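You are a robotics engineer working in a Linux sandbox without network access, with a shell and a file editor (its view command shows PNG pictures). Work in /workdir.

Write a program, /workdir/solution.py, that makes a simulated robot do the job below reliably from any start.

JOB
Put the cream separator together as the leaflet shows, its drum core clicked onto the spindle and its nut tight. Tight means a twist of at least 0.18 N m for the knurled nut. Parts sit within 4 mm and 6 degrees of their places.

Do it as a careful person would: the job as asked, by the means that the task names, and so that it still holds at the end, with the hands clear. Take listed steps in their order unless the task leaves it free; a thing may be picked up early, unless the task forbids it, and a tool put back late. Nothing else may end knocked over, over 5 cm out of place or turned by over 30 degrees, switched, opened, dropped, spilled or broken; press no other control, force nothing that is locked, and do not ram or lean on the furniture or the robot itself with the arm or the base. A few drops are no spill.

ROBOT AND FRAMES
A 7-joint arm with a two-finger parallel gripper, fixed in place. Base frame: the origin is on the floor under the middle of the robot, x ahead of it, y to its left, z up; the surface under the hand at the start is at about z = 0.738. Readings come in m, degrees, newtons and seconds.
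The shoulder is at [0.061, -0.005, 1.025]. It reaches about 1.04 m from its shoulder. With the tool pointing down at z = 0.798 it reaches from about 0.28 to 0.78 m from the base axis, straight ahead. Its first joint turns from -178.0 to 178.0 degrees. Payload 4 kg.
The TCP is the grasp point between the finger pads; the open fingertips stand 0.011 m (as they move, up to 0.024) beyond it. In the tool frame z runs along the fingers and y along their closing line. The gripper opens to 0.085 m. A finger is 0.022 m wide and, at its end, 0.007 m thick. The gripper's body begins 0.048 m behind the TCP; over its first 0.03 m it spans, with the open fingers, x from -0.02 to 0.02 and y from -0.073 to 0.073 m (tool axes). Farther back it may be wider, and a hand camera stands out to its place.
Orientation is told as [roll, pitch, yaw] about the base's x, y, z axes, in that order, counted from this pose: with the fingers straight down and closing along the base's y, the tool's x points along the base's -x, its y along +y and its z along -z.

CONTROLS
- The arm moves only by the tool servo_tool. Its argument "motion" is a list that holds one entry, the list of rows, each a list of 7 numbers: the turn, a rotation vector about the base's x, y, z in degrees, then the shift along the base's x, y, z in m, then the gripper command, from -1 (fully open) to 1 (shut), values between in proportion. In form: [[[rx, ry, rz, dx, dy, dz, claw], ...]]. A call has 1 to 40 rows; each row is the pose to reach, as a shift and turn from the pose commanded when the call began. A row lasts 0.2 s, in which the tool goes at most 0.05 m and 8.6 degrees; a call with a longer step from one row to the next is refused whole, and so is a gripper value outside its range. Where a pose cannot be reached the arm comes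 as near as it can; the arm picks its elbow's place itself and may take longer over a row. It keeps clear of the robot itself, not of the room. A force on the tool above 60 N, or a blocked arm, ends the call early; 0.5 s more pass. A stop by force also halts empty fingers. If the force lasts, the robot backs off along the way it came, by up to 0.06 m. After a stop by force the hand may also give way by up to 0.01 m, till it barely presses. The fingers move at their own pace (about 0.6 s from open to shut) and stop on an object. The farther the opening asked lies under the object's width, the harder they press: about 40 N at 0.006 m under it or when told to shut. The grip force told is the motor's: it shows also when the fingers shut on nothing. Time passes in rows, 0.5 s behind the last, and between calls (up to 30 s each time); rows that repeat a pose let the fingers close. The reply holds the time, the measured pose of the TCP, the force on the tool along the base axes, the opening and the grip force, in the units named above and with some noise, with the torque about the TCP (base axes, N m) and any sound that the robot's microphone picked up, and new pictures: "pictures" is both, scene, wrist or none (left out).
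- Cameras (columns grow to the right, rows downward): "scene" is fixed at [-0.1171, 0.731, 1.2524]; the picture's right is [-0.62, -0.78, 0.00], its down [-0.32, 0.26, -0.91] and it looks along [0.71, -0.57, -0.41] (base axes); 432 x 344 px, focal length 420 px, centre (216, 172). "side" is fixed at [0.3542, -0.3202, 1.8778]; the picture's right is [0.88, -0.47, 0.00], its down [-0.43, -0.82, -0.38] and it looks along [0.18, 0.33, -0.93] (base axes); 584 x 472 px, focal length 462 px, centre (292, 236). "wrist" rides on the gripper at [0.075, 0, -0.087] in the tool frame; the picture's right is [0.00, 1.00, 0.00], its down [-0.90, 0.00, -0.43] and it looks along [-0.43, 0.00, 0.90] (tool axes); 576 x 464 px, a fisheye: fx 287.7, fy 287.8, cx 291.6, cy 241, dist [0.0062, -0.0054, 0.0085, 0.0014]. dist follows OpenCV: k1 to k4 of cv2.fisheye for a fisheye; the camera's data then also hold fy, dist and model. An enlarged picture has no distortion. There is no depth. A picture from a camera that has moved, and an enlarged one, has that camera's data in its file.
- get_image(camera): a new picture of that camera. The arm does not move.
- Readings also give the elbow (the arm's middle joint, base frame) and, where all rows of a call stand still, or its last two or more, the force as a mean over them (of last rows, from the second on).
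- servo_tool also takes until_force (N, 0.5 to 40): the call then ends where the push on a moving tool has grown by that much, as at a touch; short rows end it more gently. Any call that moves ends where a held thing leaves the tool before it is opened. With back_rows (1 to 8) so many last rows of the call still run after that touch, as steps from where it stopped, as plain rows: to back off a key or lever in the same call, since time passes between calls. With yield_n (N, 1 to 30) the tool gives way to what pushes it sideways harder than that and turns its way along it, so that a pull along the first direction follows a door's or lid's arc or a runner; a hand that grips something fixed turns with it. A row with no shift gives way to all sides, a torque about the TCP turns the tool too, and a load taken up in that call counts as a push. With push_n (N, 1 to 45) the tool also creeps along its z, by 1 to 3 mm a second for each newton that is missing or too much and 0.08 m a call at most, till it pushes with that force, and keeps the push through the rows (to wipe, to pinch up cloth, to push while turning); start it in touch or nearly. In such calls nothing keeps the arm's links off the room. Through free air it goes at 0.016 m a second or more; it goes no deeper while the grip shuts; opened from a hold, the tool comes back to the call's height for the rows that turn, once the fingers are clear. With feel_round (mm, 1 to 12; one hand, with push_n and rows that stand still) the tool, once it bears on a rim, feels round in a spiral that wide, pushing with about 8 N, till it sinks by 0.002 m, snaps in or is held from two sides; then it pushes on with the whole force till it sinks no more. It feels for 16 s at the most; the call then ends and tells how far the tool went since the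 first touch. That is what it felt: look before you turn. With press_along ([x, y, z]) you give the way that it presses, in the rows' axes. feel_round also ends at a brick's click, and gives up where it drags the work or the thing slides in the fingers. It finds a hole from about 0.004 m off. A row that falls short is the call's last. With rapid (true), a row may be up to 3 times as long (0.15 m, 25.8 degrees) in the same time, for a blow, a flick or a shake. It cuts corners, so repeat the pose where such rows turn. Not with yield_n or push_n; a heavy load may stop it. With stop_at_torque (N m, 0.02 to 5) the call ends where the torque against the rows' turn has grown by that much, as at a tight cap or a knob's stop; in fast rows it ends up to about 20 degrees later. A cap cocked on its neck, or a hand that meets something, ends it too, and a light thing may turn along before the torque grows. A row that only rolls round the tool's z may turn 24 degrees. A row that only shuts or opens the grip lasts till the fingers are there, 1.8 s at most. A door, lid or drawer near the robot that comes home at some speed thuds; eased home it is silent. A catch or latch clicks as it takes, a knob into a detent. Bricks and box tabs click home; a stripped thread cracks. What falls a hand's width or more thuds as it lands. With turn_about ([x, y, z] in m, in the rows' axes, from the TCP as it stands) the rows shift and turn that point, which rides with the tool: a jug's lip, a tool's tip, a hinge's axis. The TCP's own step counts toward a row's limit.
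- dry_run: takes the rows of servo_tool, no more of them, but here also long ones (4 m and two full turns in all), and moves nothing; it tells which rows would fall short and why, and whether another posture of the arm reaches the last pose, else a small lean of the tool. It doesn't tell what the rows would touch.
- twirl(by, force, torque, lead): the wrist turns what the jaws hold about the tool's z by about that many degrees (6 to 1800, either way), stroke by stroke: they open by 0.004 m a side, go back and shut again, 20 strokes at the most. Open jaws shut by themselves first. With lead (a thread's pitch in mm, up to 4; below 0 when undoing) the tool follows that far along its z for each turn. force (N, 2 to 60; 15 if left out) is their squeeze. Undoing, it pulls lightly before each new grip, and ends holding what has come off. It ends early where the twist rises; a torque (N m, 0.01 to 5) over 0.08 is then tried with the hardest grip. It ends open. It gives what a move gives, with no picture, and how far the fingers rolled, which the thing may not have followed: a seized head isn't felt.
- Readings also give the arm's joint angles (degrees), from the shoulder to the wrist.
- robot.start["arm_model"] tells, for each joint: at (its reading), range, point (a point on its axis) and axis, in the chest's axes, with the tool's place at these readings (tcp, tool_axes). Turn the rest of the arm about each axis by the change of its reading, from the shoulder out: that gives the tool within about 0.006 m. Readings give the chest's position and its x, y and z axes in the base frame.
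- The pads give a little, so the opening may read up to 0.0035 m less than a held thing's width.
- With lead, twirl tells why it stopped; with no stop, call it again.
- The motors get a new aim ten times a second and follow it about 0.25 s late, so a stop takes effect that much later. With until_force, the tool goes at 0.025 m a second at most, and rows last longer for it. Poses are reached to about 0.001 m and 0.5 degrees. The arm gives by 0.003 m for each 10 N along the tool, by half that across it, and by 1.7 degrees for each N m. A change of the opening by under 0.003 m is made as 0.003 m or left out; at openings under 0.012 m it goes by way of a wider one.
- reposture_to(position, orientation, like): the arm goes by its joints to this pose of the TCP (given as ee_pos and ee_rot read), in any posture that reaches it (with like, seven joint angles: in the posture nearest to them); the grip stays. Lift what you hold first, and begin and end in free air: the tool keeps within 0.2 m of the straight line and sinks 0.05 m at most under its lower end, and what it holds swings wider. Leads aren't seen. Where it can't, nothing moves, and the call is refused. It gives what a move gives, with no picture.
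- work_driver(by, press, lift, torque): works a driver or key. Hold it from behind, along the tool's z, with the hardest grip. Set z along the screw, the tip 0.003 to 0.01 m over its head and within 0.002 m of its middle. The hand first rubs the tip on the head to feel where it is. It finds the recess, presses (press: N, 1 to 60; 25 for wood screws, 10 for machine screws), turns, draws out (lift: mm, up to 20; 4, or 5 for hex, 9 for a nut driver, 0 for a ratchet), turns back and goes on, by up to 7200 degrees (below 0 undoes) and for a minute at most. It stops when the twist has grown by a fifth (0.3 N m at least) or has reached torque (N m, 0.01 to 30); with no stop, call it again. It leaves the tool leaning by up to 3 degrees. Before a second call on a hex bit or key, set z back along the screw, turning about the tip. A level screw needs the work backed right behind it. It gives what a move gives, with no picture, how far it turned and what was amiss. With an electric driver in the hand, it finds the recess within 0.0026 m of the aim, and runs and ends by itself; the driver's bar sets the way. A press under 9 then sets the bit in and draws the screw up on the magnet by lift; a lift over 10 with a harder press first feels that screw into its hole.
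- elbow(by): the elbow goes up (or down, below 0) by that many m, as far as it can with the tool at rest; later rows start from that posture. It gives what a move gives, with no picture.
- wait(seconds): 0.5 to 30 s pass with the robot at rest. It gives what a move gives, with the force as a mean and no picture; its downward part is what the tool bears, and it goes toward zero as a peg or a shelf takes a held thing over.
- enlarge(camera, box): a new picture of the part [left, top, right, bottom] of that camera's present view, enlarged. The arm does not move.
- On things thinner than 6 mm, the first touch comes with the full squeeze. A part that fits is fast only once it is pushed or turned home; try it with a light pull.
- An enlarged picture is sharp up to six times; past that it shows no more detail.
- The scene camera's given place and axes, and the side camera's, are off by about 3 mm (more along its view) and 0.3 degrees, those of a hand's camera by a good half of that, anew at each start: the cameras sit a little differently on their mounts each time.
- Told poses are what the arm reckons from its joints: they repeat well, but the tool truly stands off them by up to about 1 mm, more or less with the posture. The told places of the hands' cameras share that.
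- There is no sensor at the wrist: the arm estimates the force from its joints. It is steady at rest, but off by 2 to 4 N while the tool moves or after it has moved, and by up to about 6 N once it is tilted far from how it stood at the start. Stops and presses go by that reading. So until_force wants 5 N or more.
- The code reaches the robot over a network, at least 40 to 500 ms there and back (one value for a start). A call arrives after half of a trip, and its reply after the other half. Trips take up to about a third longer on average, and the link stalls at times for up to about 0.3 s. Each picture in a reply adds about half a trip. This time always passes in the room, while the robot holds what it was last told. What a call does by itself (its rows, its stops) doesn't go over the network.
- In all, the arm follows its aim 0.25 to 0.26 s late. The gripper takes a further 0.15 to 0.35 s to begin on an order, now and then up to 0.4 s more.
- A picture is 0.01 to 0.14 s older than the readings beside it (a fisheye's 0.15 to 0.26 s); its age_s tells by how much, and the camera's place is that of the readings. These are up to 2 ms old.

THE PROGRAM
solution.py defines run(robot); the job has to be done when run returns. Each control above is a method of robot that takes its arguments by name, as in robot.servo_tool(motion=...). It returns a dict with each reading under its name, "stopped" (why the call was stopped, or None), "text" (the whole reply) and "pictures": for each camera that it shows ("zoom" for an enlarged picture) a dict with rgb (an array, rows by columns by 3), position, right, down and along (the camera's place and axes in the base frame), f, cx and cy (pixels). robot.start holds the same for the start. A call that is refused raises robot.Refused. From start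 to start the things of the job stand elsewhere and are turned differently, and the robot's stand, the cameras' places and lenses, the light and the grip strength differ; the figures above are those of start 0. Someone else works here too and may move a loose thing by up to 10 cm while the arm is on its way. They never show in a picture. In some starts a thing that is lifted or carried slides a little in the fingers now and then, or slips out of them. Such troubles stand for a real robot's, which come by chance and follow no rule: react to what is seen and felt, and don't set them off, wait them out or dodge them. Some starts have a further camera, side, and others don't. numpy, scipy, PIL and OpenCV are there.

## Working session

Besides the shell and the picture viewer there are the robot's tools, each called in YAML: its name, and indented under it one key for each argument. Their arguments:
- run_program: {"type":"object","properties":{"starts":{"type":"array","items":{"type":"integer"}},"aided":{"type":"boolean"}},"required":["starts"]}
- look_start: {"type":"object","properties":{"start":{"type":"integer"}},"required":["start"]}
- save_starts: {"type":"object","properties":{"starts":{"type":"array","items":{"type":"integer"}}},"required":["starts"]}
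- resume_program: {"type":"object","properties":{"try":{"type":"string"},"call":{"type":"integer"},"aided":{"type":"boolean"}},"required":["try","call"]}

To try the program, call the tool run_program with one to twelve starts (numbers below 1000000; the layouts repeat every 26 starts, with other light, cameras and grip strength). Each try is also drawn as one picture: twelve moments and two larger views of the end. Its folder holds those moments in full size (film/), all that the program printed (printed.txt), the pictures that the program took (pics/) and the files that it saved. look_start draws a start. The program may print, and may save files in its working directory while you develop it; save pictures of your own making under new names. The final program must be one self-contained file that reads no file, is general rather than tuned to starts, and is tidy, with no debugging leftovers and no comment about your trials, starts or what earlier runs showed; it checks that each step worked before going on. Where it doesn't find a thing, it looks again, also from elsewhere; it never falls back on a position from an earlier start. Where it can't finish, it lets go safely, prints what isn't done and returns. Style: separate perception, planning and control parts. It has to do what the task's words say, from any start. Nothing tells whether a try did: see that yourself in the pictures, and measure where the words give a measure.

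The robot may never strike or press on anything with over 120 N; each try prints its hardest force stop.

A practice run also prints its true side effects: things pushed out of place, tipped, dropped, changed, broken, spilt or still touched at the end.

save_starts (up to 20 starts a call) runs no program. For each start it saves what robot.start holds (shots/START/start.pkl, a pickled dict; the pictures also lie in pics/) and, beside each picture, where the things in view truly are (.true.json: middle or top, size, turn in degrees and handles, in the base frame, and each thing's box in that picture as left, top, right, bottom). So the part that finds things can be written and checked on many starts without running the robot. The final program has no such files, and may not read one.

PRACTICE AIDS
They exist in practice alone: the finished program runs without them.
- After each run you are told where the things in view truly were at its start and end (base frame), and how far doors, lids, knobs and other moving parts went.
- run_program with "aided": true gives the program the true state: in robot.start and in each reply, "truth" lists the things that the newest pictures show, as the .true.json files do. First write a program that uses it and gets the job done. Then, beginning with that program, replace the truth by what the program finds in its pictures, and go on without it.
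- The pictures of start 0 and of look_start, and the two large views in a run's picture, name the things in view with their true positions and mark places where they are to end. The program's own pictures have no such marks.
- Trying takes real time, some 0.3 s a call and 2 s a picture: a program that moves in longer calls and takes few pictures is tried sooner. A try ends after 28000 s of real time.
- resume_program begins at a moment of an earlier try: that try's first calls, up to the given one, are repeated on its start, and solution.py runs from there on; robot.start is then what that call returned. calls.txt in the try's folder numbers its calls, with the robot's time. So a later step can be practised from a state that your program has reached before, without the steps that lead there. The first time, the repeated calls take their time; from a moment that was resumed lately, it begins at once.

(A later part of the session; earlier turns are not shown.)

View /workdir/my/leaf.png

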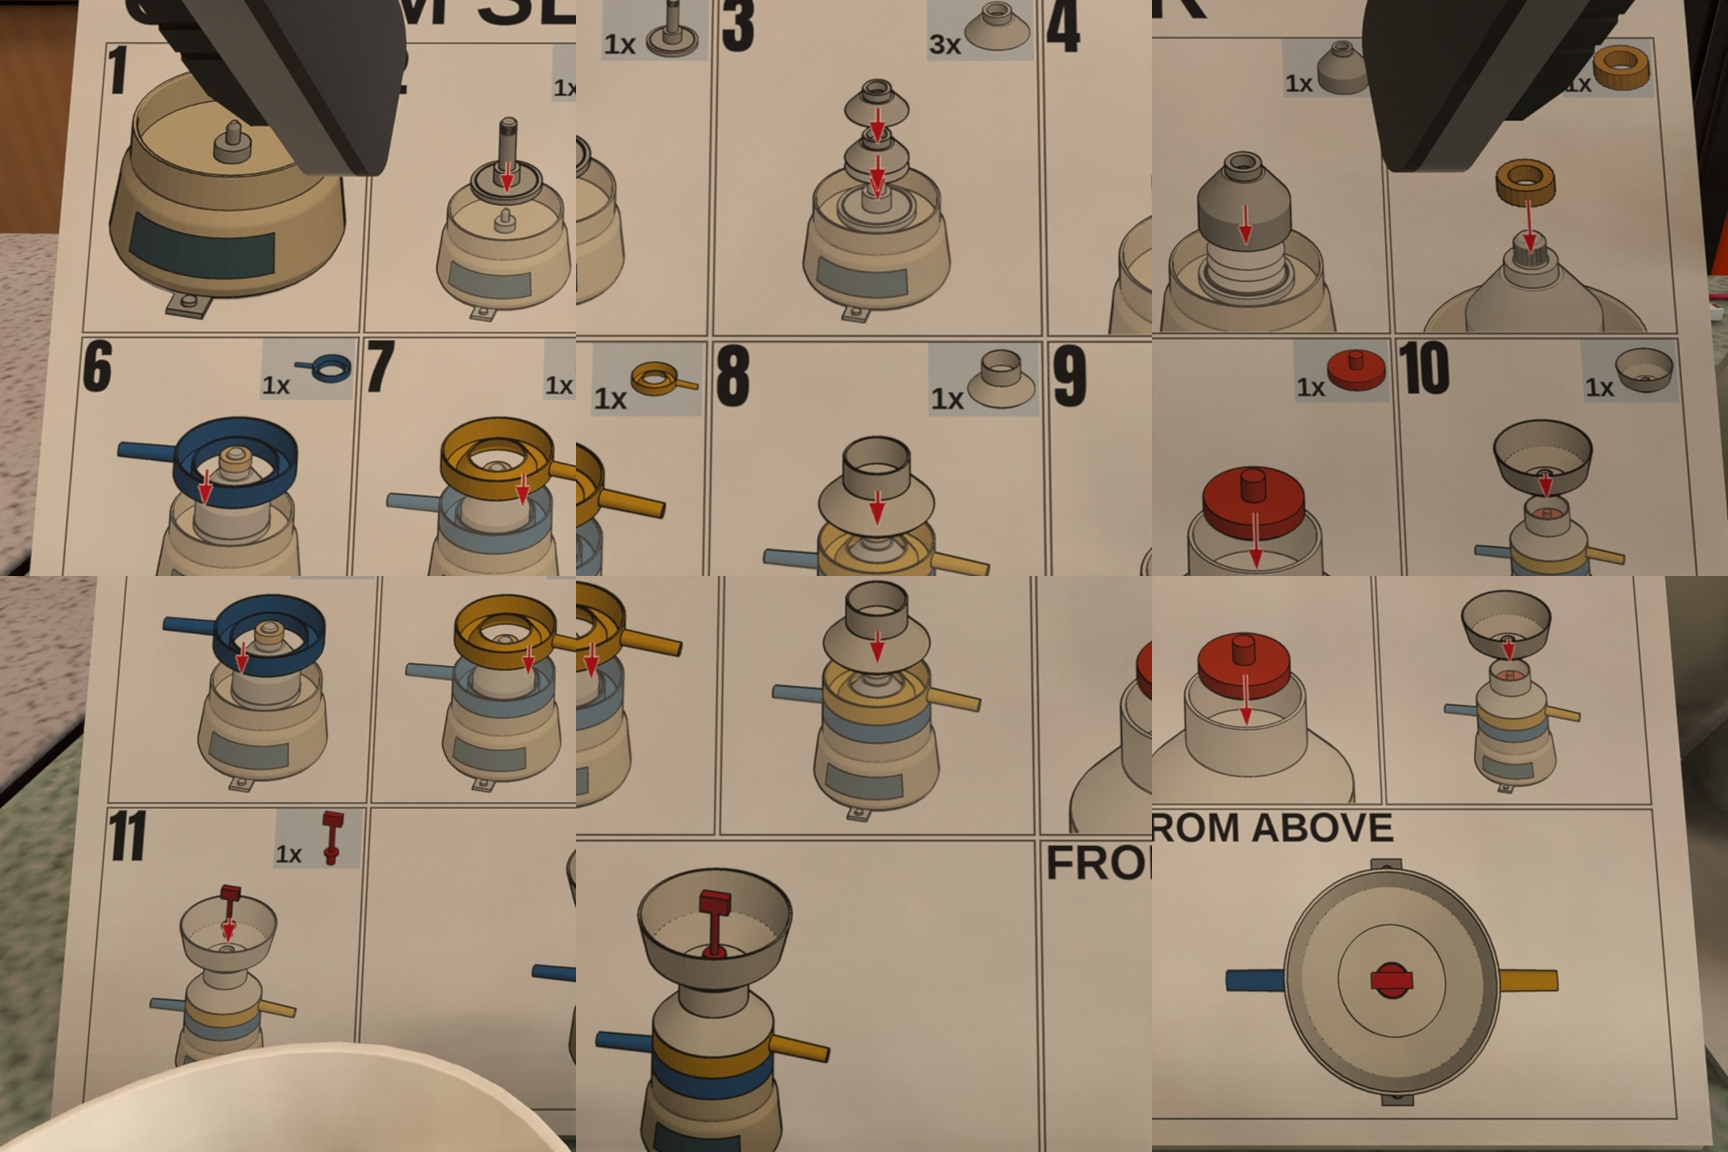

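View /workdir/my/leaf0.png

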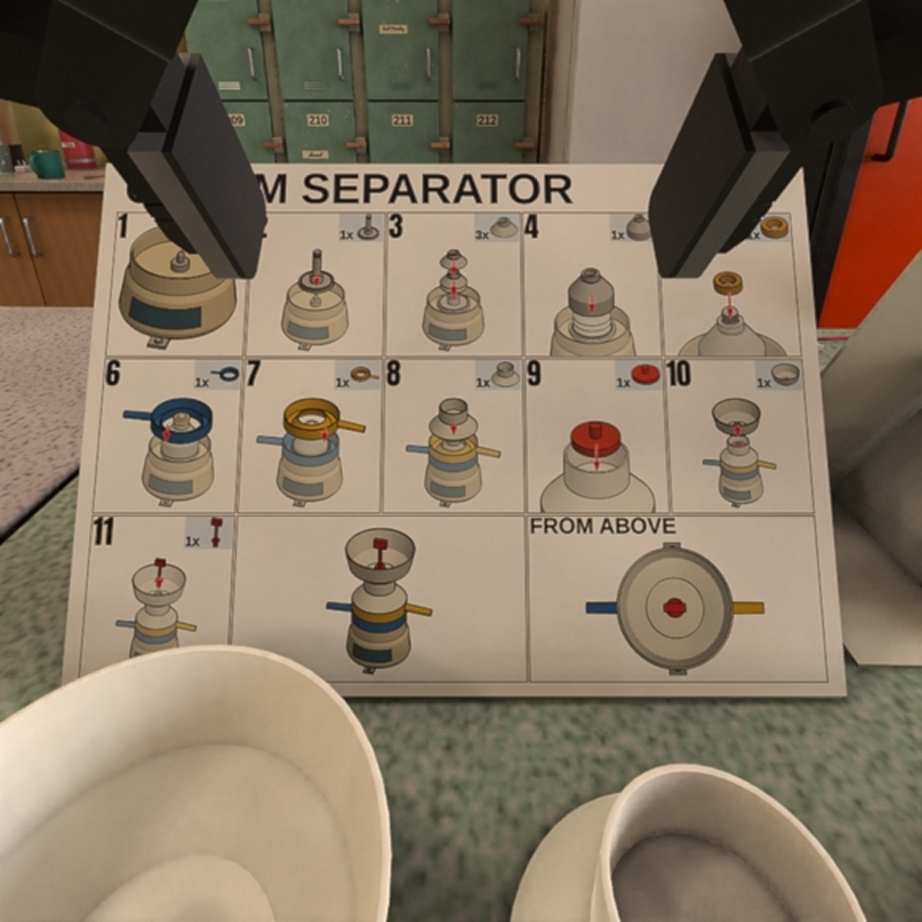

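```bash
cd /workdir; cat > truth.py <<'EOF'
import json,numpy as np
def truth(s):
    out=[]
    for c in ('side','scene','wrist'):
        try: t=json.load(open(f'/workdir/shots/{s}/pics/000_{c}.true.json'))['things']
        except FileNotFoundError: continue
        for o in t:
            if not any(o['name']==p['name'] and np.allclose(o.get('centre',0),p.get('centre',0),atol=.003) for p in out): out.append(o)
    return out
if __name__=='__main__':
    import collections
    D=collections.defaultdict(list)
    for s in range(26):
        T=truth(s)
        for o in T: D[o['name']].append(o)
        print(s,len(T),T[0]['foot_top_z'][0],end=' | ')
    print()
    for n,L in D.items():
        c=np.array([o['centre'] for o in L]); r=np.hypot(c[:,0],c[:,1]); a=np.degrees(np.arctan2(c[:,1],c[:,0]))
        print(n,len(L),'x',c[:,0].min(),c[:,0].max(),'y',c[:,1].min(),c[:,1].max(),'r %.2f %.2f'%(r.min(),r.max()),'a %.0f %.0f'%(a.min(),a.max()),set(tuple(o['size']) for o in L),set(o['tilt'] for o in L))
EOF
python3 truth.py
```

```text
0 12 0.738 | 1 12 0.748 | 2 12 0.747 | 3 13 0.743 | 4 12 0.738 | 5 12 0.741 | 6 12 0.749 | 7 13 0.738 | 8 12 0.734 | 9 12 0.746 | 10 12 0.744 | 11 12 0.736 | 12 12 0.733 | 13 12 0.741 | 14 12 0.733 | 15 12 0.741 | 16 12 0.742 | 17 12 0.736 | 18 12 0.745 | 19 12 0.734 | 20 12 0.749 | 21 12 0.749 | 22 12 0.746 | 23 12 0.746 | 24 12 0.73 | 25 14 0.734 | 
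cone disc 78 x 0.36 0.804 y -0.474 0.405 r 0.42 0.81 a -41 48 {(0.07, 0.066, 0.03)} {0}
drum hood 26 x 0.265 0.643 y -0.165 0.394 r 0.38 0.65 a -19 56 {(0.081, 0.081, 0.069)} {0}
milk spout 26 x 0.089 0.531 y 0.131 0.513 r 0.36 0.58 a 14 79 {(0.196, 0.133, 0.032)} {0}
cream spout 26 x 0.7 0.944 y -0.497 0.408 r 0.74 0.96 a -35 29 {(0.196, 0.133, 0.032)} {0}
float chamber 26 x 0.249 0.721 y 0.049 0.65 r 0.57 0.72 a 4 69 {(0.133, 0.133, 0.072)} {0}
orange float 26 x 0.293 0.606 y -0.049 0.5 r 0.43 0.66 a -5 58 {(0.058, 0.058, 0.026)} {0}
milk hopper 26 x 0.024 0.716 y 0.232 0.737 r 0.58 0.79 a 18 88 {(0.172, 0.172, 0.078)} {0}
red stopper 26 x 0.386 0.816 y -0.203 0.43 r 0.47 0.84 a -17 36 {(0.032, 0.025, 0.098)} {0, 93}
drum core 26 x 0.539 0.804 y -0.249 0.489 r 0.63 0.80 a -18 41 {(0.084, 0.08, 0.093)} {0}
knurled nut 26 x 0.449 0.934 y -0.579 0.22 r 0.57 0.93 a -47 17 {(0.035, 0.033, 0.012)} {0}
separator leaflet 3 x 0.415 0.702 y 0.445 0.684 r 0.80 0.87 a 34 59 {(0.42, 0.193, 0.265)} {0}
wiring chart 1 x 0.754 0.754 y 0.419 0.419 r 0.86 0.86 a 29 29 {(0.38, 0.169, 0.244)} {0}
```

View /workdir/my/m_wrist1.jpg

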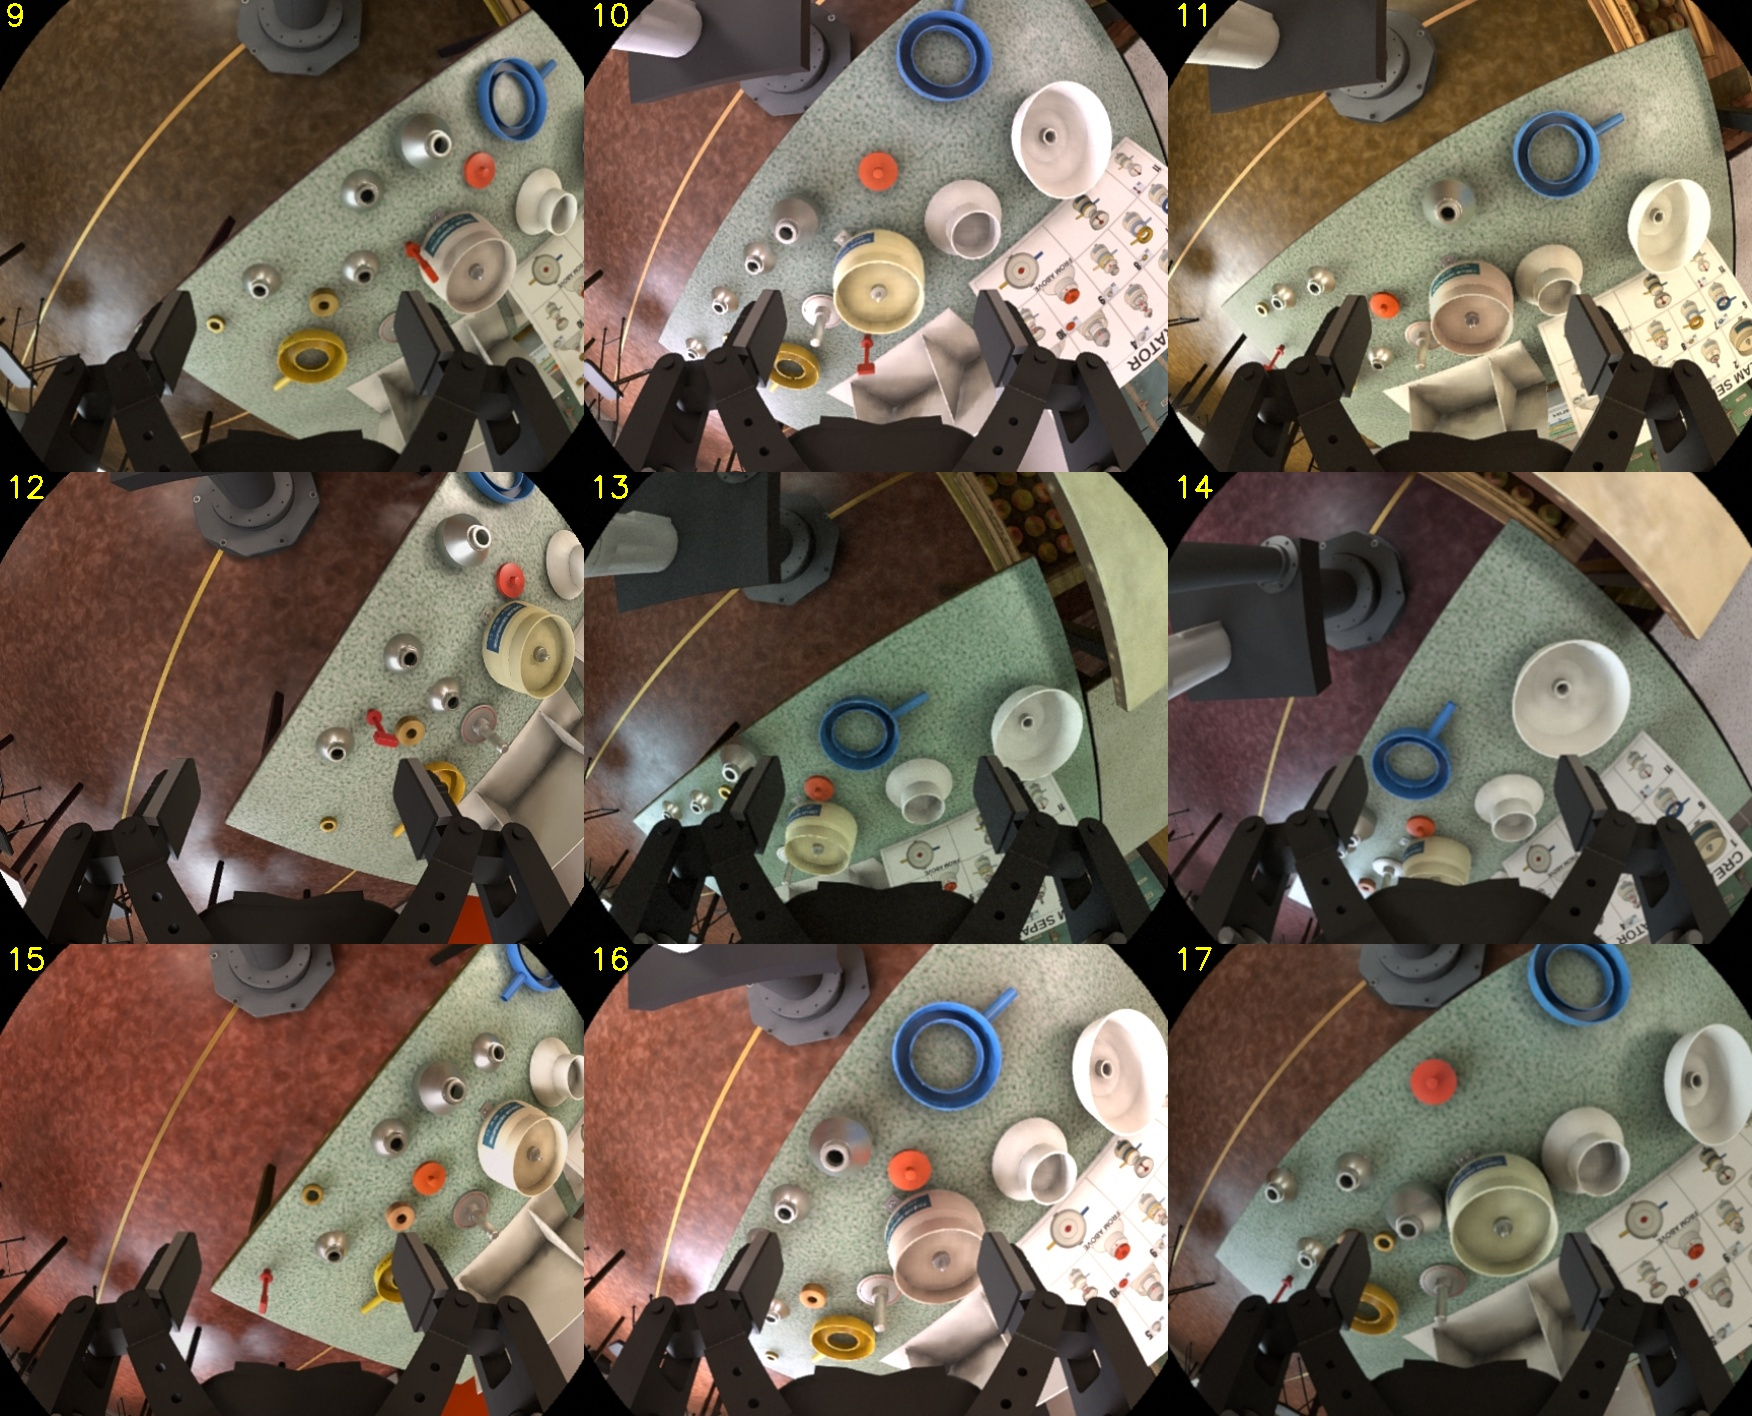

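```bash
cd /workdir; python3 -c "
from truth import *
for s in range(26):
    T=truth(s)
    o=[]
    for t in T:
        c=t['centre'];r=np.hypot(c[0]-.06,c[1])
        if r>0.715 and t['name'] not in('separator leaflet','wiring chart') or t['tilt']: o.append('%s r%.3f a%.0f y%.0f t%d'%(t['name'],r,np.degrees(np.arctan2(c[1],c[0]-.06)),t['yaw'],t['tilt']))
    print(s,o)
    for t in T:
        if t['tilt']: print(t)
print()
for s in range(26):
    print(s,[(t['name'][:9],t['yaw']) for t in truth(s) if t['name'] in('milk spout','cream spout','float chamber','milk hopper','red stopper','drum core','orange float','separator leaflet')])
"
```

```text
0 ['cream spout r0.733 a-27 y155 t0']
1 ['cream spout r0.776 a-4 y165 t0']
2 []
3 ['cone disc r0.731 a-22 y33 t0', 'cream spout r0.900 a-17 y146 t0', 'drum core r0.745 a2 y175 t0', 'knurled nut r0.793 a-7 y-130 t0']
4 ['cream spout r0.810 a-38 y-86 t0', 'drum core r0.731 a-20 y-8 t0']
5 ['cream spout r0.746 a11 y48 t0']
6 ['cream spout r0.771 a11 y-46 t0']
7 ['cone disc r0.758 a-26 y3 t0', 'cream spout r0.803 a-15 y-63 t0']
8 ['cream spout r0.835 a-32 y11 t0', 'drum core r0.717 a-13 y-33 t0', 'knurled nut r0.769 a-49 y57 t0']
9 ['cream spout r0.778 a-0 y-35 t0', 'drum core r0.716 a15 y161 t0']
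10 ['cream spout r0.719 a9 y-35 t0']
11 ['cream spout r0.740 a-0 y-55 t0', 'milk hopper r0.765 a66 y-56 t0']
12 ['cream spout r0.795 a31 y-23 t0', 'milk hopper r0.737 a88 y-30 t0', 'knurled nut r0.767 a17 y-97 t0']
13 ['cream spout r0.791 a-5 y60 t0', 'milk hopper r0.729 a63 y14 t0', 'drum core r0.729 a14 y-158 t0']
14 ['cream spout r0.803 a18 y121 t0', 'knurled nut r0.820 a1 y-120 t0']
15 ['cream spout r0.802 a22 y-35 t0', 'milk hopper r0.715 a76 y-37 t0', 'red stopper r0.716 a3 y-10 t0', 'drum core r0.720 a36 y-28 t0']
16 ['cream spout r0.796 a13 y-37 t0', 'knurled nut r0.874 a0 y136 t0']
17 ['cream spout r0.825 a-5 y-63 t0', 'red stopper r0.783 a-15 y-44 t0', 'drum core r0.743 a9 y160 t0']
18 ['cone disc r0.727 a17 y-68 t0', 'red stopper r0.690 a39 y-39 t93']
{'name': 'red stopper', 'centre': [0.6, 0.43, 0.756], 'size': [0.032, 0.025, 0.098], 'yaw': -39.0, 'tilt': 93, 'foot_top_z': [0.741, 0.771], 'box': [285, 131, 305, 171]}
19 ['cone disc r0.748 a-6 y164 t0', 'cream spout r0.766 a11 y-37 t0']
20 ['cream spout r0.751 a10 y-38 t0']
21 ['cream spout r0.748 a8 y-36 t0']
22 ['cream spout r0.849 a7 y-50 t0', 'knurled nut r0.774 a-9 y159 t0']
23 ['cream spout r0.825 a4 y-79 t0', 'knurled nut r0.762 a16 y-155 t0']
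24 ['cream spout r0.884 a-1 y1 t0', 'drum core r0.738 a19 y-69 t0', 'knurled nut r0.775 a-9 y-132 t0']
25 ['cream spout r0.729 a9 y122 t0']

0 [('milk spou', 98.0), ('cream spo', 155.0), ('float cha', -76.0), ('orange fl', -80.0), ('milk hopp', -77.0), ('red stopp', -92.0), ('drum core', -93.0)]
1 [('milk spou', 123.0), ('cream spo', 165.0), ('float cha', -56.0), ('orange fl', -43.0), ('milk hopp', -52.0), ('red stopp', -135.0), ('drum core', -160.0)]
2 [('milk spou', 126.0), ('cream spo', -64.0), ('float cha', -57.0), ('orange fl', -70.0), ('milk hopp', -55.0), ('red stopp', 102.0), ('drum core', 71.0)]
3 [('milk spou', 124.0), ('cream spo', 146.0), ('float cha', -57.0), ('orange fl', -57.0), ('milk hopp', -58.0), ('red stopp', -40.0), ('drum core', 175.0), ('separator', -58.0)]
4 [('milk spou', 79.0), ('cream spo', -86.0), ('float cha', -95.0), ('orange fl', -93.0), ('milk hopp', -95.0), ('red stopp', -79.0), ('drum core', -8.0)]
5 [('milk spou', 146.0), ('cream spo', 48.0), ('float cha', 141.0), ('orange fl', -43.0), ('milk hopp', 38.0), ('red stopp', -39.0), ('drum core', -101.0)]
6 [('milk spou', 140.0), ('cream spo', -46.0), ('float cha', 153.0), ('orange fl', 166.0), ('milk hopp', -41.0), ('red stopp', 69.0), ('drum core', 153.0)]
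7 [('milk spou', 122.0), ('cream spo', -63.0), ('float cha', -46.0), ('orange fl', -50.0), ('milk hopp', 8.0), ('red stopp', 10.0), ('drum core', -65.0), ('separator', -58.0)]
8 [('milk spou', 103.0), ('cream spo', 11.0), ('float cha', -94.0), ('orange fl', 110.0), ('milk hopp', -81.0), ('red stopp', 100.0), ('drum core', -33.0)]
9 [('milk spou', 132.0), ('cream spo', -35.0), ('float cha', -56.0), ('orange fl', -48.0), ('milk hopp', -50.0), ('red stopp', -137.0), ('drum core', 161.0)]
10 [('milk spou', 165.0), ('cream spo', -35.0), ('float cha', -49.0), ('orange fl', -27.0), ('milk hopp', -43.0), ('red stopp', 99.0), ('drum core', -109.0)]
11 [('milk spou', 123.0), ('cream spo', -55.0), ('float cha', -59.0), ('orange fl', -25.0), ('milk hopp', -56.0), ('red stopp', 61.0), ('drum core', -64.0)]
12 [('milk spou', 159.0), ('cream spo', -23.0), ('float cha', -34.0), ('orange fl', -40.0), ('milk hopp', -30.0), ('red stopp', 77.0), ('drum core', -28.0)]
13 [('milk spou', 122.0), ('cream spo', 60.0), ('float cha', -145.0), ('orange fl', -53.0), ('milk hopp', 14.0), ('red stopp', -71.0), ('drum core', -158.0)]
14 [('milk spou', 147.0), ('cream spo', 121.0), ('float cha', -55.0), ('orange fl', -29.0), ('milk hopp', 61.0), ('red stopp', -93.0), ('drum core', -125.0)]
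15 [('milk spou', -36.0), ('cream spo', -35.0), ('float cha', -24.0), ('orange fl', 113.0), ('milk hopp', -37.0), ('red stopp', -10.0), ('drum core', -28.0)]
16 [('milk spou', 138.0), ('cream spo', -37.0), ('float cha', -39.0), ('orange fl', -27.0), ('milk hopp', -34.0), ('red stopp', -58.0), ('drum core', 112.0)]
17 [('milk spou', 162.0), ('cream spo', -63.0), ('float cha', -45.0), ('orange fl', -118.0), ('milk hopp', -53.0), ('red stopp', -44.0), ('drum core', 160.0)]
18 [('milk spou', -67.0), ('cream spo', -47.0), ('float cha', -36.0), ('orange fl', -37.0), ('milk hopp', -45.0), ('red stopp', -39.0), ('drum core', 32.0)]
19 [('milk spou', 137.0), ('cream spo', -37.0), ('float cha', -133.0), ('orange fl', 74.0), ('milk hopp', 46.0), ('red stopp', 94.0), ('drum core', -47.0)]
20 [('milk spou', 140.0), ('cream spo', -38.0), ('float cha', -42.0), ('orange fl', -59.0), ('milk hopp', -44.0), ('red stopp', 46.0), ('drum core', 54.0)]
21 [('milk spou', 145.0), ('cream spo', -36.0), ('float cha', -32.0), ('orange fl', -50.0), ('milk hopp', -41.0), ('red stopp', 126.0), ('drum core', 170.0)]
22 [('milk spou', 146.0), ('cream spo', -50.0), ('float cha', -26.0), ('orange fl', -25.0), ('milk hopp', -35.0), ('red stopp', 95.0), ('drum core', -37.0)]
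23 [('milk spou', -47.0), ('cream spo', -79.0), ('float cha', -50.0), ('orange fl', -24.0), ('milk hopp', -47.0), ('red stopp', 64.0), ('drum core', -4.0)]
24 [('milk spou', -42.0), ('cream spo', 1.0), ('float cha', -52.0), ('orange fl', -44.0), ('milk hopp', -43.0), ('red stopp', 147.0), ('drum core', -69.0)]
25 [('milk spou', 143.0), ('cream spo', 122.0), ('float cha', -129.0), ('orange fl', 170.0), ('milk hopp', -33.0), ('red stopp', -55.0), ('drum core', 135.0), ('separator', -39.0)]
```

```bash
cd /workdir; cat > solution.py <<'EOF'
import numpy as np, pickle, cv2
from scipy.spatial.transform import Rotation as Ro
R0=np.diag([-1.,1,-1])
def proj(p,P):
    d=np.array(P)-p['position']; x,y,z=d@p['right'],d@p['down'],d@p['along']
    r=np.hypot(x,y); th=np.arctan2(r,z); k=p['dist']
    td=th*(1+k[0]*th**2+k[1]*th**4+k[2]*th**6+k[3]*th**8)
    return p['cx']+p['f']*td*x/r,p['cy']+p['fy']*td*y/r, np.linalg.norm(d)
def run(robot):
    T={t['name']:t for t in robot.start['truth']}
    items=[(n,np.array(t['centre']),max(t['size'])) for n,t in T.items()]
    items+=[('base',np.array([0.645,0.085,0.80]),0.19),('ring',np.array([0.62,-0.16,0.75]),0.06)]
    items.sort(key=lambda i:-np.arctan2(i[1][1],i[1][0]))
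    log=[]
    for n,c,s in items:
        az=np.degrees(np.arctan2(c[1],c[0]))
        for off,dist,pitch,daz in ((0,0.31,5,0),(55,0.40,-30,0 if n!='red stopper' else 25)):
            a=np.radians(az+daz)
            cam=c+dist*np.array([-np.sin(np.radians(off))*np.cos(a),-np.sin(np.radians(off))*np.sin(a),np.cos(np.radians(off))])
            R=Ro.from_euler('xyz',[0,pitch,az+daz],degrees=True).as_matrix()@R0
            tcp=cam-R@np.array([0.075,0,-0.087])
            try: r=robot.reposture_to(position=list(map(float,tcp)),orientation=[0,pitch,float(az+daz)])
            except robot.Refused as e:
                print(n,off,e); continue
            p=robot.get_image(camera='wrist')['pictures']['wrist']
            u,v,d=proj(p,c); h=max(48,0.68*s/d*288)
            z=robot.enlarge(camera='wrist',box=[int(u-h),int(v-h),int(u+h),int(v+h)])['pictures']['zoom']
            log.append(dict(name=n,off=off,pos=r['ee_pos'],rot=r['ee_rot'],q=r['joint angles'],wide=p,zoom=z,box=[int(u-h),int(v-h),int(u+h),int(v+h)]))
    pickle.dump(log,open('log.pkl','wb'))
EOF
```

```text
(no output)
```

run_program:
  starts: [0]
  aided: true

```text
start 0: the program ran to its end; ended at 62 s after 52 calls; force stops 0; side effects: none; picture: runs/005_start0/film.png
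truly, at the start (base frame, m): cone disc middle [0.608, -0.084, 0.753], turned -152.0 degrees; cone disc middle [0.514, -0.144, 0.753], turned -18.0 degrees; cone disc middle [0.519, -0.271, 0.753], turned 125.0 degrees; drum hood middle [0.485, 0.109, 0.773], turned 96.0 degrees; milk spout middle [0.436, 0.299, 0.754], turned 98.0 degrees; cream spout middle [0.715, -0.329, 0.754], turned 155.0 degrees; float chamber middle [0.639, 0.265, 0.774], turned -76.0 degrees; orange float middle [0.548, -0.001, 0.751], turned -80.0 degrees; milk hopper middle [0.593, 0.446, 0.777], turned -77.0 degrees; red stopper middle [0.703, 0.014, 0.787], turned -92.0 degrees; drum core middle [0.733, -0.078, 0.785], turned -93.0 degrees; knurled nut middle [0.557, -0.391, 0.744], turned 144.0 degrees
truly, at the end (base frame, m): cone disc middle [0.608, -0.084, 0.753], turned -152.0 degrees; cone disc middle [0.514, -0.144, 0.753], turned -18.0 degrees; cone disc middle [0.519, -0.271, 0.753], turned 125.0 degrees; drum hood middle [0.485, 0.109, 0.773], turned 96.0 degrees; milk spout middle [0.436, 0.299, 0.754], turned 98.0 degrees; cream spout middle [0.715, -0.329, 0.754], turned 155.0 degrees; float chamber middle [0.639, 0.265, 0.774], turned -76.0 degrees; orange float middle [0.548, -0.001, 0.751], turned -80.0 degrees; milk hopper middle [0.593, 0.446, 0.777], turned -77.0 degrees; red stopper middle [0.703, 0.014, 0.787], turned -92.0 degrees; drum core middle [0.733, -0.078, 0.785], turned -93.0 degrees; knurled nut middle [0.557, -0.391, 0.744], turned 144.0 degrees
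milk hopper 0 it found no way there; nothing moved
milk spout 55 it found no way there; nothing moved
float chamber 0 it found no way there; nothing moved
drum hood 55 it found no way there; nothing moved
base 0 it found no way there; nothing moved
red stopper 0 it found no way there; nothing moved
orange float 55 it found no way there; nothing moved
drum core 0 it found no way there; nothing moved
cream spout 0 it found no way there; nothing moved
knurled nut 0 it found no way there; nothing moved
```

```bash
cd /workdir; ls runs/005_start0; python3 -c "
import pickle,cv2,numpy as np
L=pickle.load(open('runs/005_start0/log.pkl','rb'))
ims=[]
for l in L:
    z=l['zoom'];print(l['name'],l['off'],l['box'],z['rgb'].shape,z['f'],z['cx'],z['cy'],z['along'],l['wide']['along'],l['q'])
    ims.append(cv2.resize(z['rgb'][:,:,::-1],(480,480),interpolation=cv2.INTER_AREA))
while len(ims)<24: ims.append(ims[0]*0)
for k in range(2):
    cv2.imwrite(f'my/parts{k}.jpg',np.vstack([np.hstack(ims[12*k+i:12*k+i+4]) for i in (0,4,8)]))
"
```

```text
calls.txt
film
film.png
log.pkl
pics
printed.txt
solution.py
milk hopper 55 [208, 154, 376, 322] (576, 576, 3) 928.2 286.4 298.8 [ 0.6602  0.4924 -0.5672] [ 0.6601  0.4925 -0.5673] [1.3, 18.1, -52.2, 117.5, 46.3, 28.2, 131.3]
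milk spout 0 [169, 14, 415, 261] (576, 576, 3) 488.0 286.7 535.5 [ 0.2894  0.195  -0.9372] [ 0.2893  0.1949 -0.9372] [12.3, 54.5, -67.5, 61.7, 46.3, 94.5, 147.7]
float chamber 55 [226, 173, 356, 303] (576, 576, 3) 1230.2 290.6 301.5 [ 0.7611  0.3147 -0.5671] [ 0.7612  0.315  -0.5668] [-32.5, 13.6, -69.1, 126.5, 46.3, 25.0, 131.3]
drum hood 0 [240, 86, 343, 188] (576, 576, 3) 1380.4 288.4 833.0 [ 0.3461  0.0774 -0.935 ] [ 0.3459  0.0773 -0.9351] [-15.2, 46.5, -63.5, 70.8, 38.2, 89.5, 150.0]
base 55 [198, 145, 384, 331] (576, 576, 3) 827.0 289.8 297.8 [ 0.8157  0.1085 -0.5682] [ 0.8159  0.1084 -0.568 ] [-74.9, 25.9, -107.1, 129.4, 57.3, 42.0, 120.8]
red stopper 55 [242, 190, 338, 286] (576, 576, 3) 1691.9 297.6 306.3 [ 0.7384  0.3659 -0.5665] [ 0.7382  0.3663 -0.5664] [-74.0, 67.5, -111.1, 112.8, 70.5, 70.6, 159.8]
orange float 0 [243, 89, 339, 185] (576, 576, 3) 1471.7 291.1 865.8 [ 0.3514  0.0014 -0.9362] [ 0.3511  0.0011 -0.9363] [-26.2, 58.7, -75.4, 60.2, 53.3, 98.3, 148.5]
drum core 55 [244, 190, 340, 286] (576, 576, 3) 1691.9 285.5 306.3 [ 0.8177 -0.0905 -0.5685] [ 0.8177 -0.0906 -0.5684] [-66.7, 31.1, -83.6, 119.1, 64.3, 42.4, 121.4]
ring 0 [243, 88, 339, 184] (576, 576, 3) 1466.7 291.4 870.0 [ 0.3442 -0.0877 -0.9348] [ 0.3441 -0.0878 -0.9348] [-22.9, 63.3, -44.7, 22.7, 38.8, 104.4, 172.1]
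ring 55 [242, 189, 338, 285] (576, 576, 3) 1691.9 297.6 312.3 [ 0.8001 -0.201  -0.5651] [ 0.8002 -0.2011 -0.565 ] [-93.4, 7.9, -78.3, 137.1, 28.9, 12.5, 156.2]
cream spout 55 [196, 142, 387, 333] (576, 576, 3) 801.8 288.2 299.1 [ 0.7492 -0.3464 -0.5645] [ 0.749  -0.346  -0.5651] [-66.7, 26.4, -51.5, 113.6, 52.2, 26.6, 136.1]
cone disc 0 [242, 88, 338, 184] (576, 576, 3) 1465.1 297.3 869.7 [ 0.3152 -0.1629 -0.935 ] [ 0.315  -0.1628 -0.935 ] [-47.9, 58.1, -60.4, 45.9, 46.1, 98.3, 161.4]
cone disc 55 [244, 189, 340, 285] (576, 576, 3) 1691.9 285.5 312.3 [ 0.7304 -0.3849 -0.5643] [ 0.7303 -0.3851 -0.5642] [-128.9, 24.1, -111.4, 143.1, 64.1, 28.4, 120.4]
knurled nut 55 [244, 189, 340, 285] (576, 576, 3) 1691.9 285.5 312.3 [ 0.6743 -0.4761 -0.5644] [ 0.6744 -0.476  -0.5645] [-100.7, 22.0, -72.6, 130.5, 65.1, 23.3, 123.1]
```

View /workdir/my/parts0.jpg

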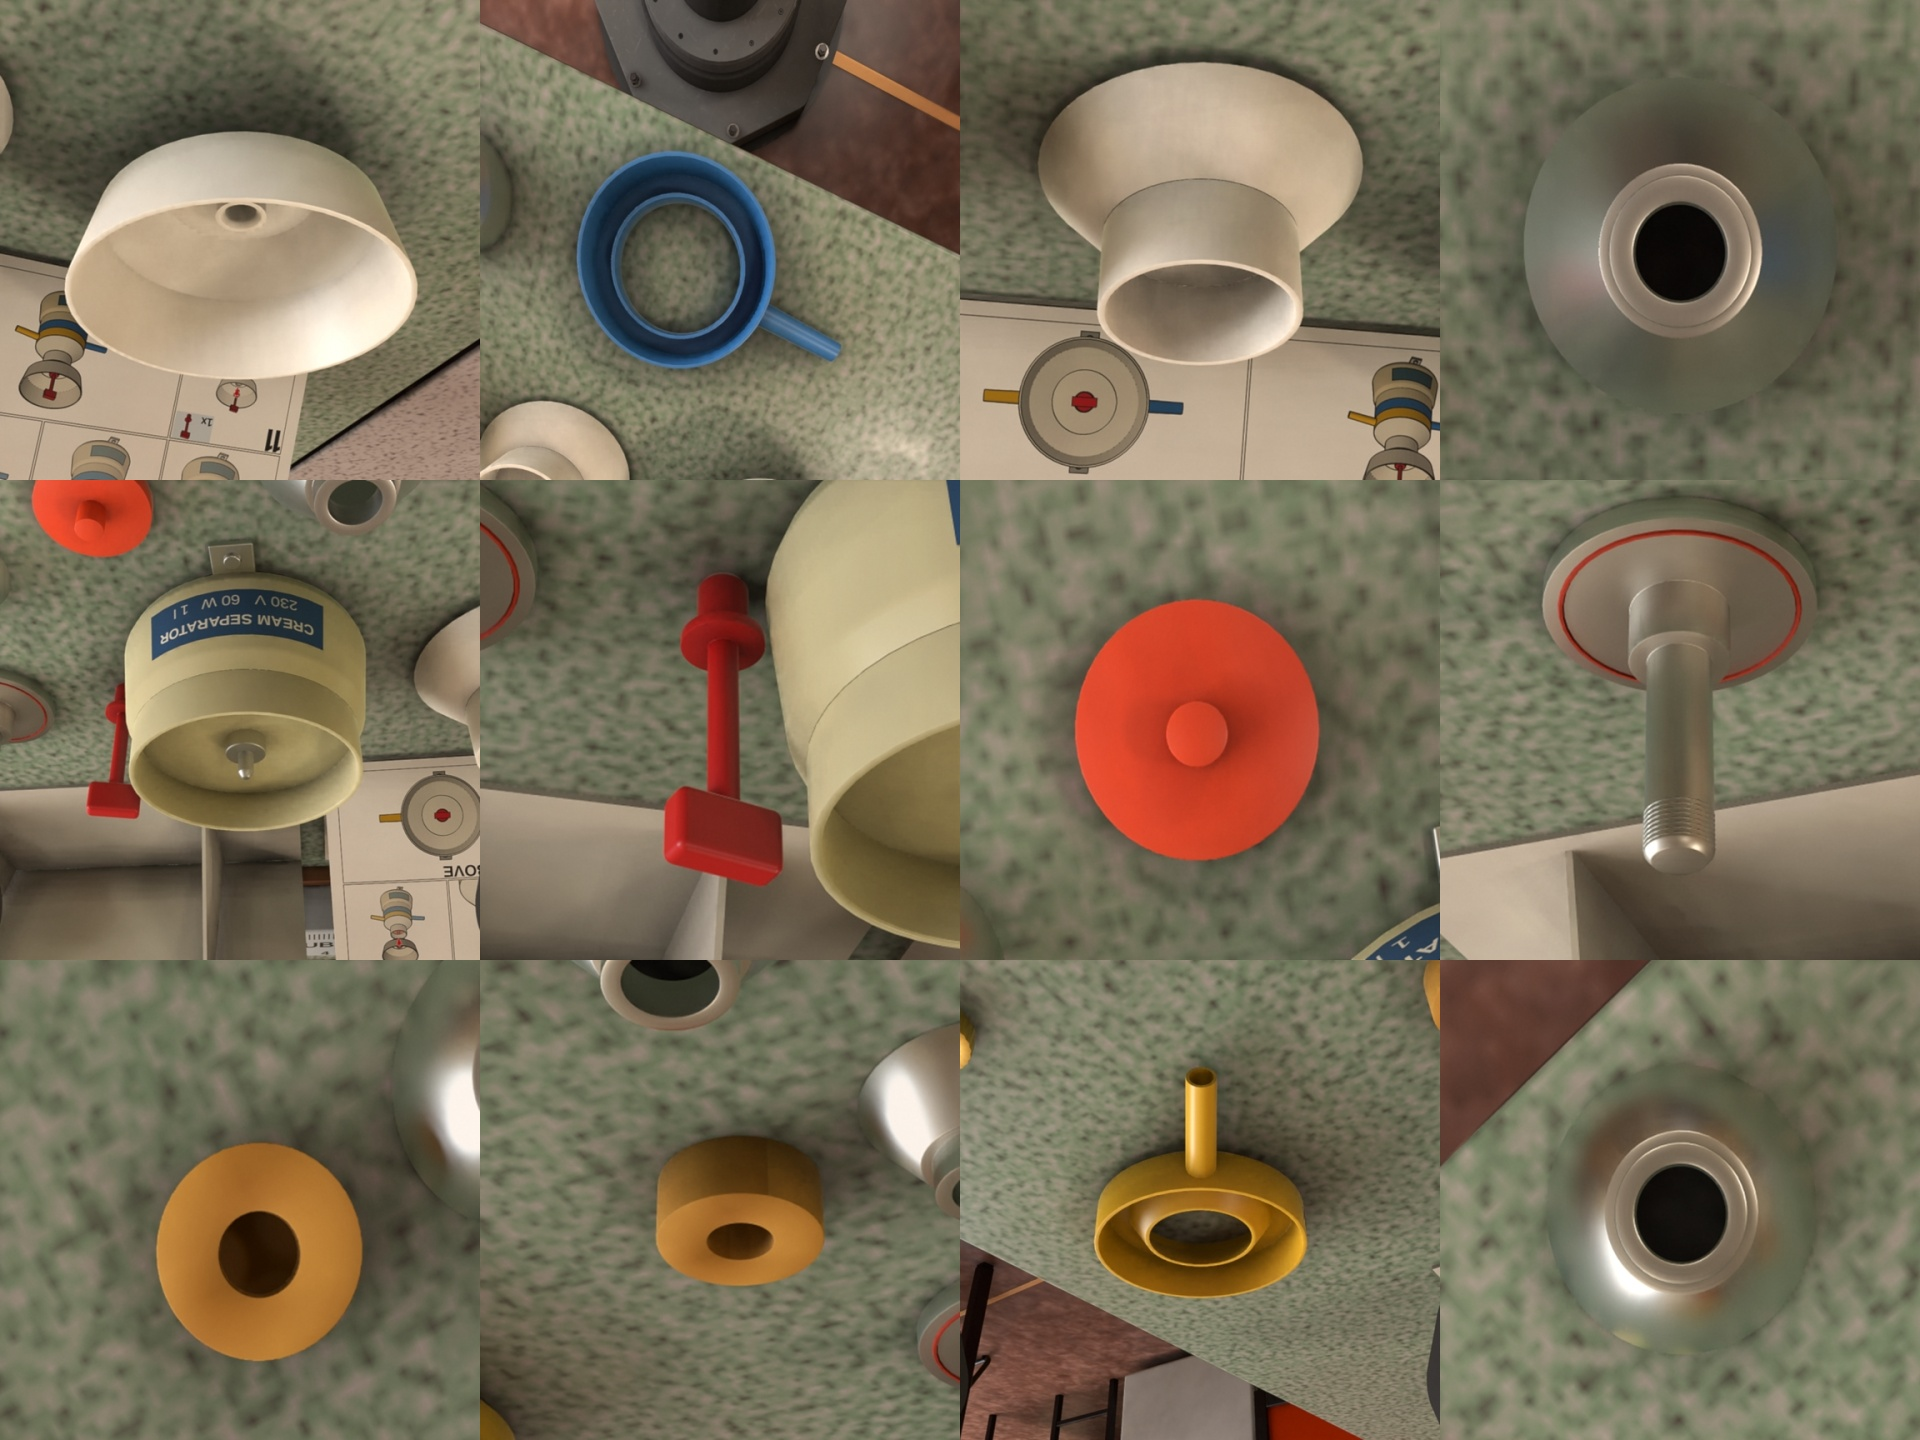

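```bash
cd /workdir; python3 -c "
import cv2
cv2.imwrite('my/t.jpg',cv2.imread('my/parts1.jpg')[:480,:960])"
```

```text
(no output)
```

View /workdir/my/t.jpg

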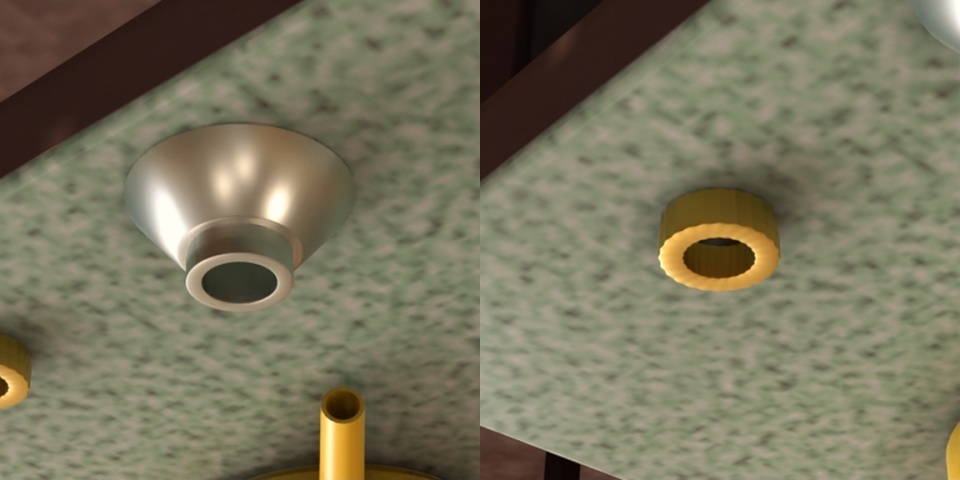

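```bash
mkdir -p /workdir/dev && cd /workdir && cat > dev/basic.py <<'EOF'
import numpy as np, pickle, cv2
from scipy.spatial.transform import Rotation
UP=np.array([0,0,1.]); R0=np.diag([-1.,1,-1]); SH=np.array([0.06,0,1.025]); CAM=np.array([0.075,0,-0.087])
def rz(a): return Rotation.from_euler('z',a,degrees=True).as_matrix()
def hand(heading,lean=0,roll=0):
    return rz(heading)@Rotation.from_euler('x',roll,degrees=True).as_matrix()@Rotation.from_euler('y',-lean,degrees=True).as_matrix()@np.diag([1.,-1,-1])
def az(p): return np.degrees(np.arctan2(p[1]-SH[1],p[0]-SH[0]))
def polar(r,a,z): return np.array([SH[0]+r*np.cos(np.radians(a)),SH[1]+r*np.sin(np.radians(a)),z])
def wrap(a): return (a+180)%360-180
def proj(p,P):
    d=np.array(P)-p['position']; x,y,z=d@p['right'],d@p['down'],d@p['along']
    r=np.hypot(x,y); th=np.arctan2(r,z); k=p['dist']
    td=th*(1+k[0]*th**2+k[1]*th**4+k[2]*th**6+k[3]*th**8)
    return p['cx']+p['f']*td*x/r,p['cy']+p['fy']*td*y/r, np.linalg.norm(d)
def split(p,R):
    z=R[:,2]; ax=np.cross(-UP,z); s=np.linalg.norm(ax)
    sw=ax/max(s,1e-9)*np.arctan2(s,-z[2])
    x=Rotation.from_rotvec(-sw).apply(R[:,0]); a=az(p)
    return np.r_[np.hypot(*(p-SH)[:2]),a,p[2],wrap(np.degrees(np.arctan2(x[1],x[0]))-a),rz(-a)@sw]
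def join(v): return polar(*v[:3]),Rotation.from_rotvec(rz(v[1])@v[4:]).as_matrix()@hand(v[1]+v[3])
def reach(p,R): return np.linalg.norm(p-0.3095*R[:,2]-SH)
class H:
    def __init__(s,robot):
        s.robot=robot; s.claw=-1; s.take(robot.start)
    def take(s,r):
        s.r=r; s.p=np.array(r['ee_pos']); s.R=Rotation.from_euler('xyz',r['ee_rot'],degrees=True).as_matrix()@R0; return r
    def posture(s,p,R):
        e=Rotation.from_matrix(R@R0).as_euler('xyz',degrees=True)
        return s.take(s.robot.reposture_to(position=[float(x) for x in p],orientation=[float(x) for x in e],like=[float(az(p)),10,0,90,0,60,0]))
    def go(s,p,R,step=0.04,hold=1,**kw):
        a,b=split(s.p,s.R),split(np.array(p),R)
        P=[join(a+(b-a)*t) for t in np.linspace(0,1,21)]
        L=max(max(np.linalg.norm(u[0]-v[0])/step,np.degrees(Rotation.from_matrix(u[1]@v[1].T).magnitude())/7.5) for u,v in zip(P,P[1:]))*20
        n=int(np.ceil(L))+1
        P=[join(a+(b-a)*t) for t in np.linspace(0,1,n+1)[1:]]; P+=[P[-1]]*hold
        p0,Ra=s.p,s.R
        while P:
            Q,P=P[:40],P[40:]
            rows=[[*map(float,Rotation.from_matrix(r@Ra.T).as_rotvec(degrees=True)),*map(float,q-p0),s.claw] for q,r in Q]
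            r=s.take(s.robot.servo_tool(motion=[rows],**kw)); p0,Ra=Q[-1]
            if r['stopped']: print('STOP',r['stopped']); break
        return r
    def grip(s,w,n=1):
        s.claw=float(np.clip(1-2*w/0.085,-1,1))
        return s.take(s.robot.servo_tool(motion=[[[0,0,0,0,0,0,s.claw]]*n]))
    def wide(s):
        r=s.robot.get_image(camera='wrist'); p=r['pictures']['wrist']; p.update(tcp=s.p,R=s.R,q=s.r['joint angles'],w=s.r['gripper_width'],truth=r.get('truth')); return p
    def zoom(s,c,size):
        p=dict(s.robot.start['pictures']['wrist']) if 'wrist' in s.robot.start.get('pictures',{}) else dict(f=287.7,fy=287.8,cx=291.6,cy=241,dist=[0.0062,-0.0054,0.0085,0.0014])
        p.update(position=s.p+s.R@CAM,right=s.R[:,1],down=s.R@[-.9027,0,-.4304],along=s.R@[-.4304,0,.9027])
        u,v,d=proj(p,c); h=max(48,np.arctan(0.5*size/d)*288)
        box=[int(max(0,u-h)),int(max(0,v-h)),int(min(576,u+h)),int(min(464,v+h))]
        r=s.robot.enlarge(camera='wrist',box=box); z=r['pictures']['zoom']; z.update(tcp=s.p,R=s.R,q=s.r['joint angles'],w=s.r['gripper_width'],box=box,truth=r.get('truth')); return z
    def view(s,c,dist,off,rel=0,extra=30):
        """camera `off` degrees from the vertical, on the side opposite to the heading"""
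        h=az(c)+rel; R=hand(h,off+extra if off<=20 else off+extra-15)
        cam=c+dist*(rz(h)@[-np.sin(np.radians(off)),0,np.cos(np.radians(off))])
        return cam-R@CAM,R
EOF
cat dev/basic.py > solution.py; cat >> solution.py <<'EOF'
def run(robot):
    h=H(robot); log=[]
    print(h.posture(polar(0.42,az(h.p),1.07),hand(az(h.p),20))['joint angles'])
    for a in (-40,-10,20,50,80):
        r=h.go(polar(0.36,a,1.04),hand(a,20)); log.append(h.wide()); print(r['joint angles'],np.round(h.p-polar(0.36,a,1.04),4))
    for a in (85,63,41,19,-3,-25,-45):
        r=h.go(polar(0.60,a,1.05),hand(a,25)); log.append(h.wide()); print(r['joint angles'],np.round(h.p-polar(0.6,a,1.05),4))
    pickle.dump(log,open('log.pkl','wb'))
EOF
```

```text
(no output)
```

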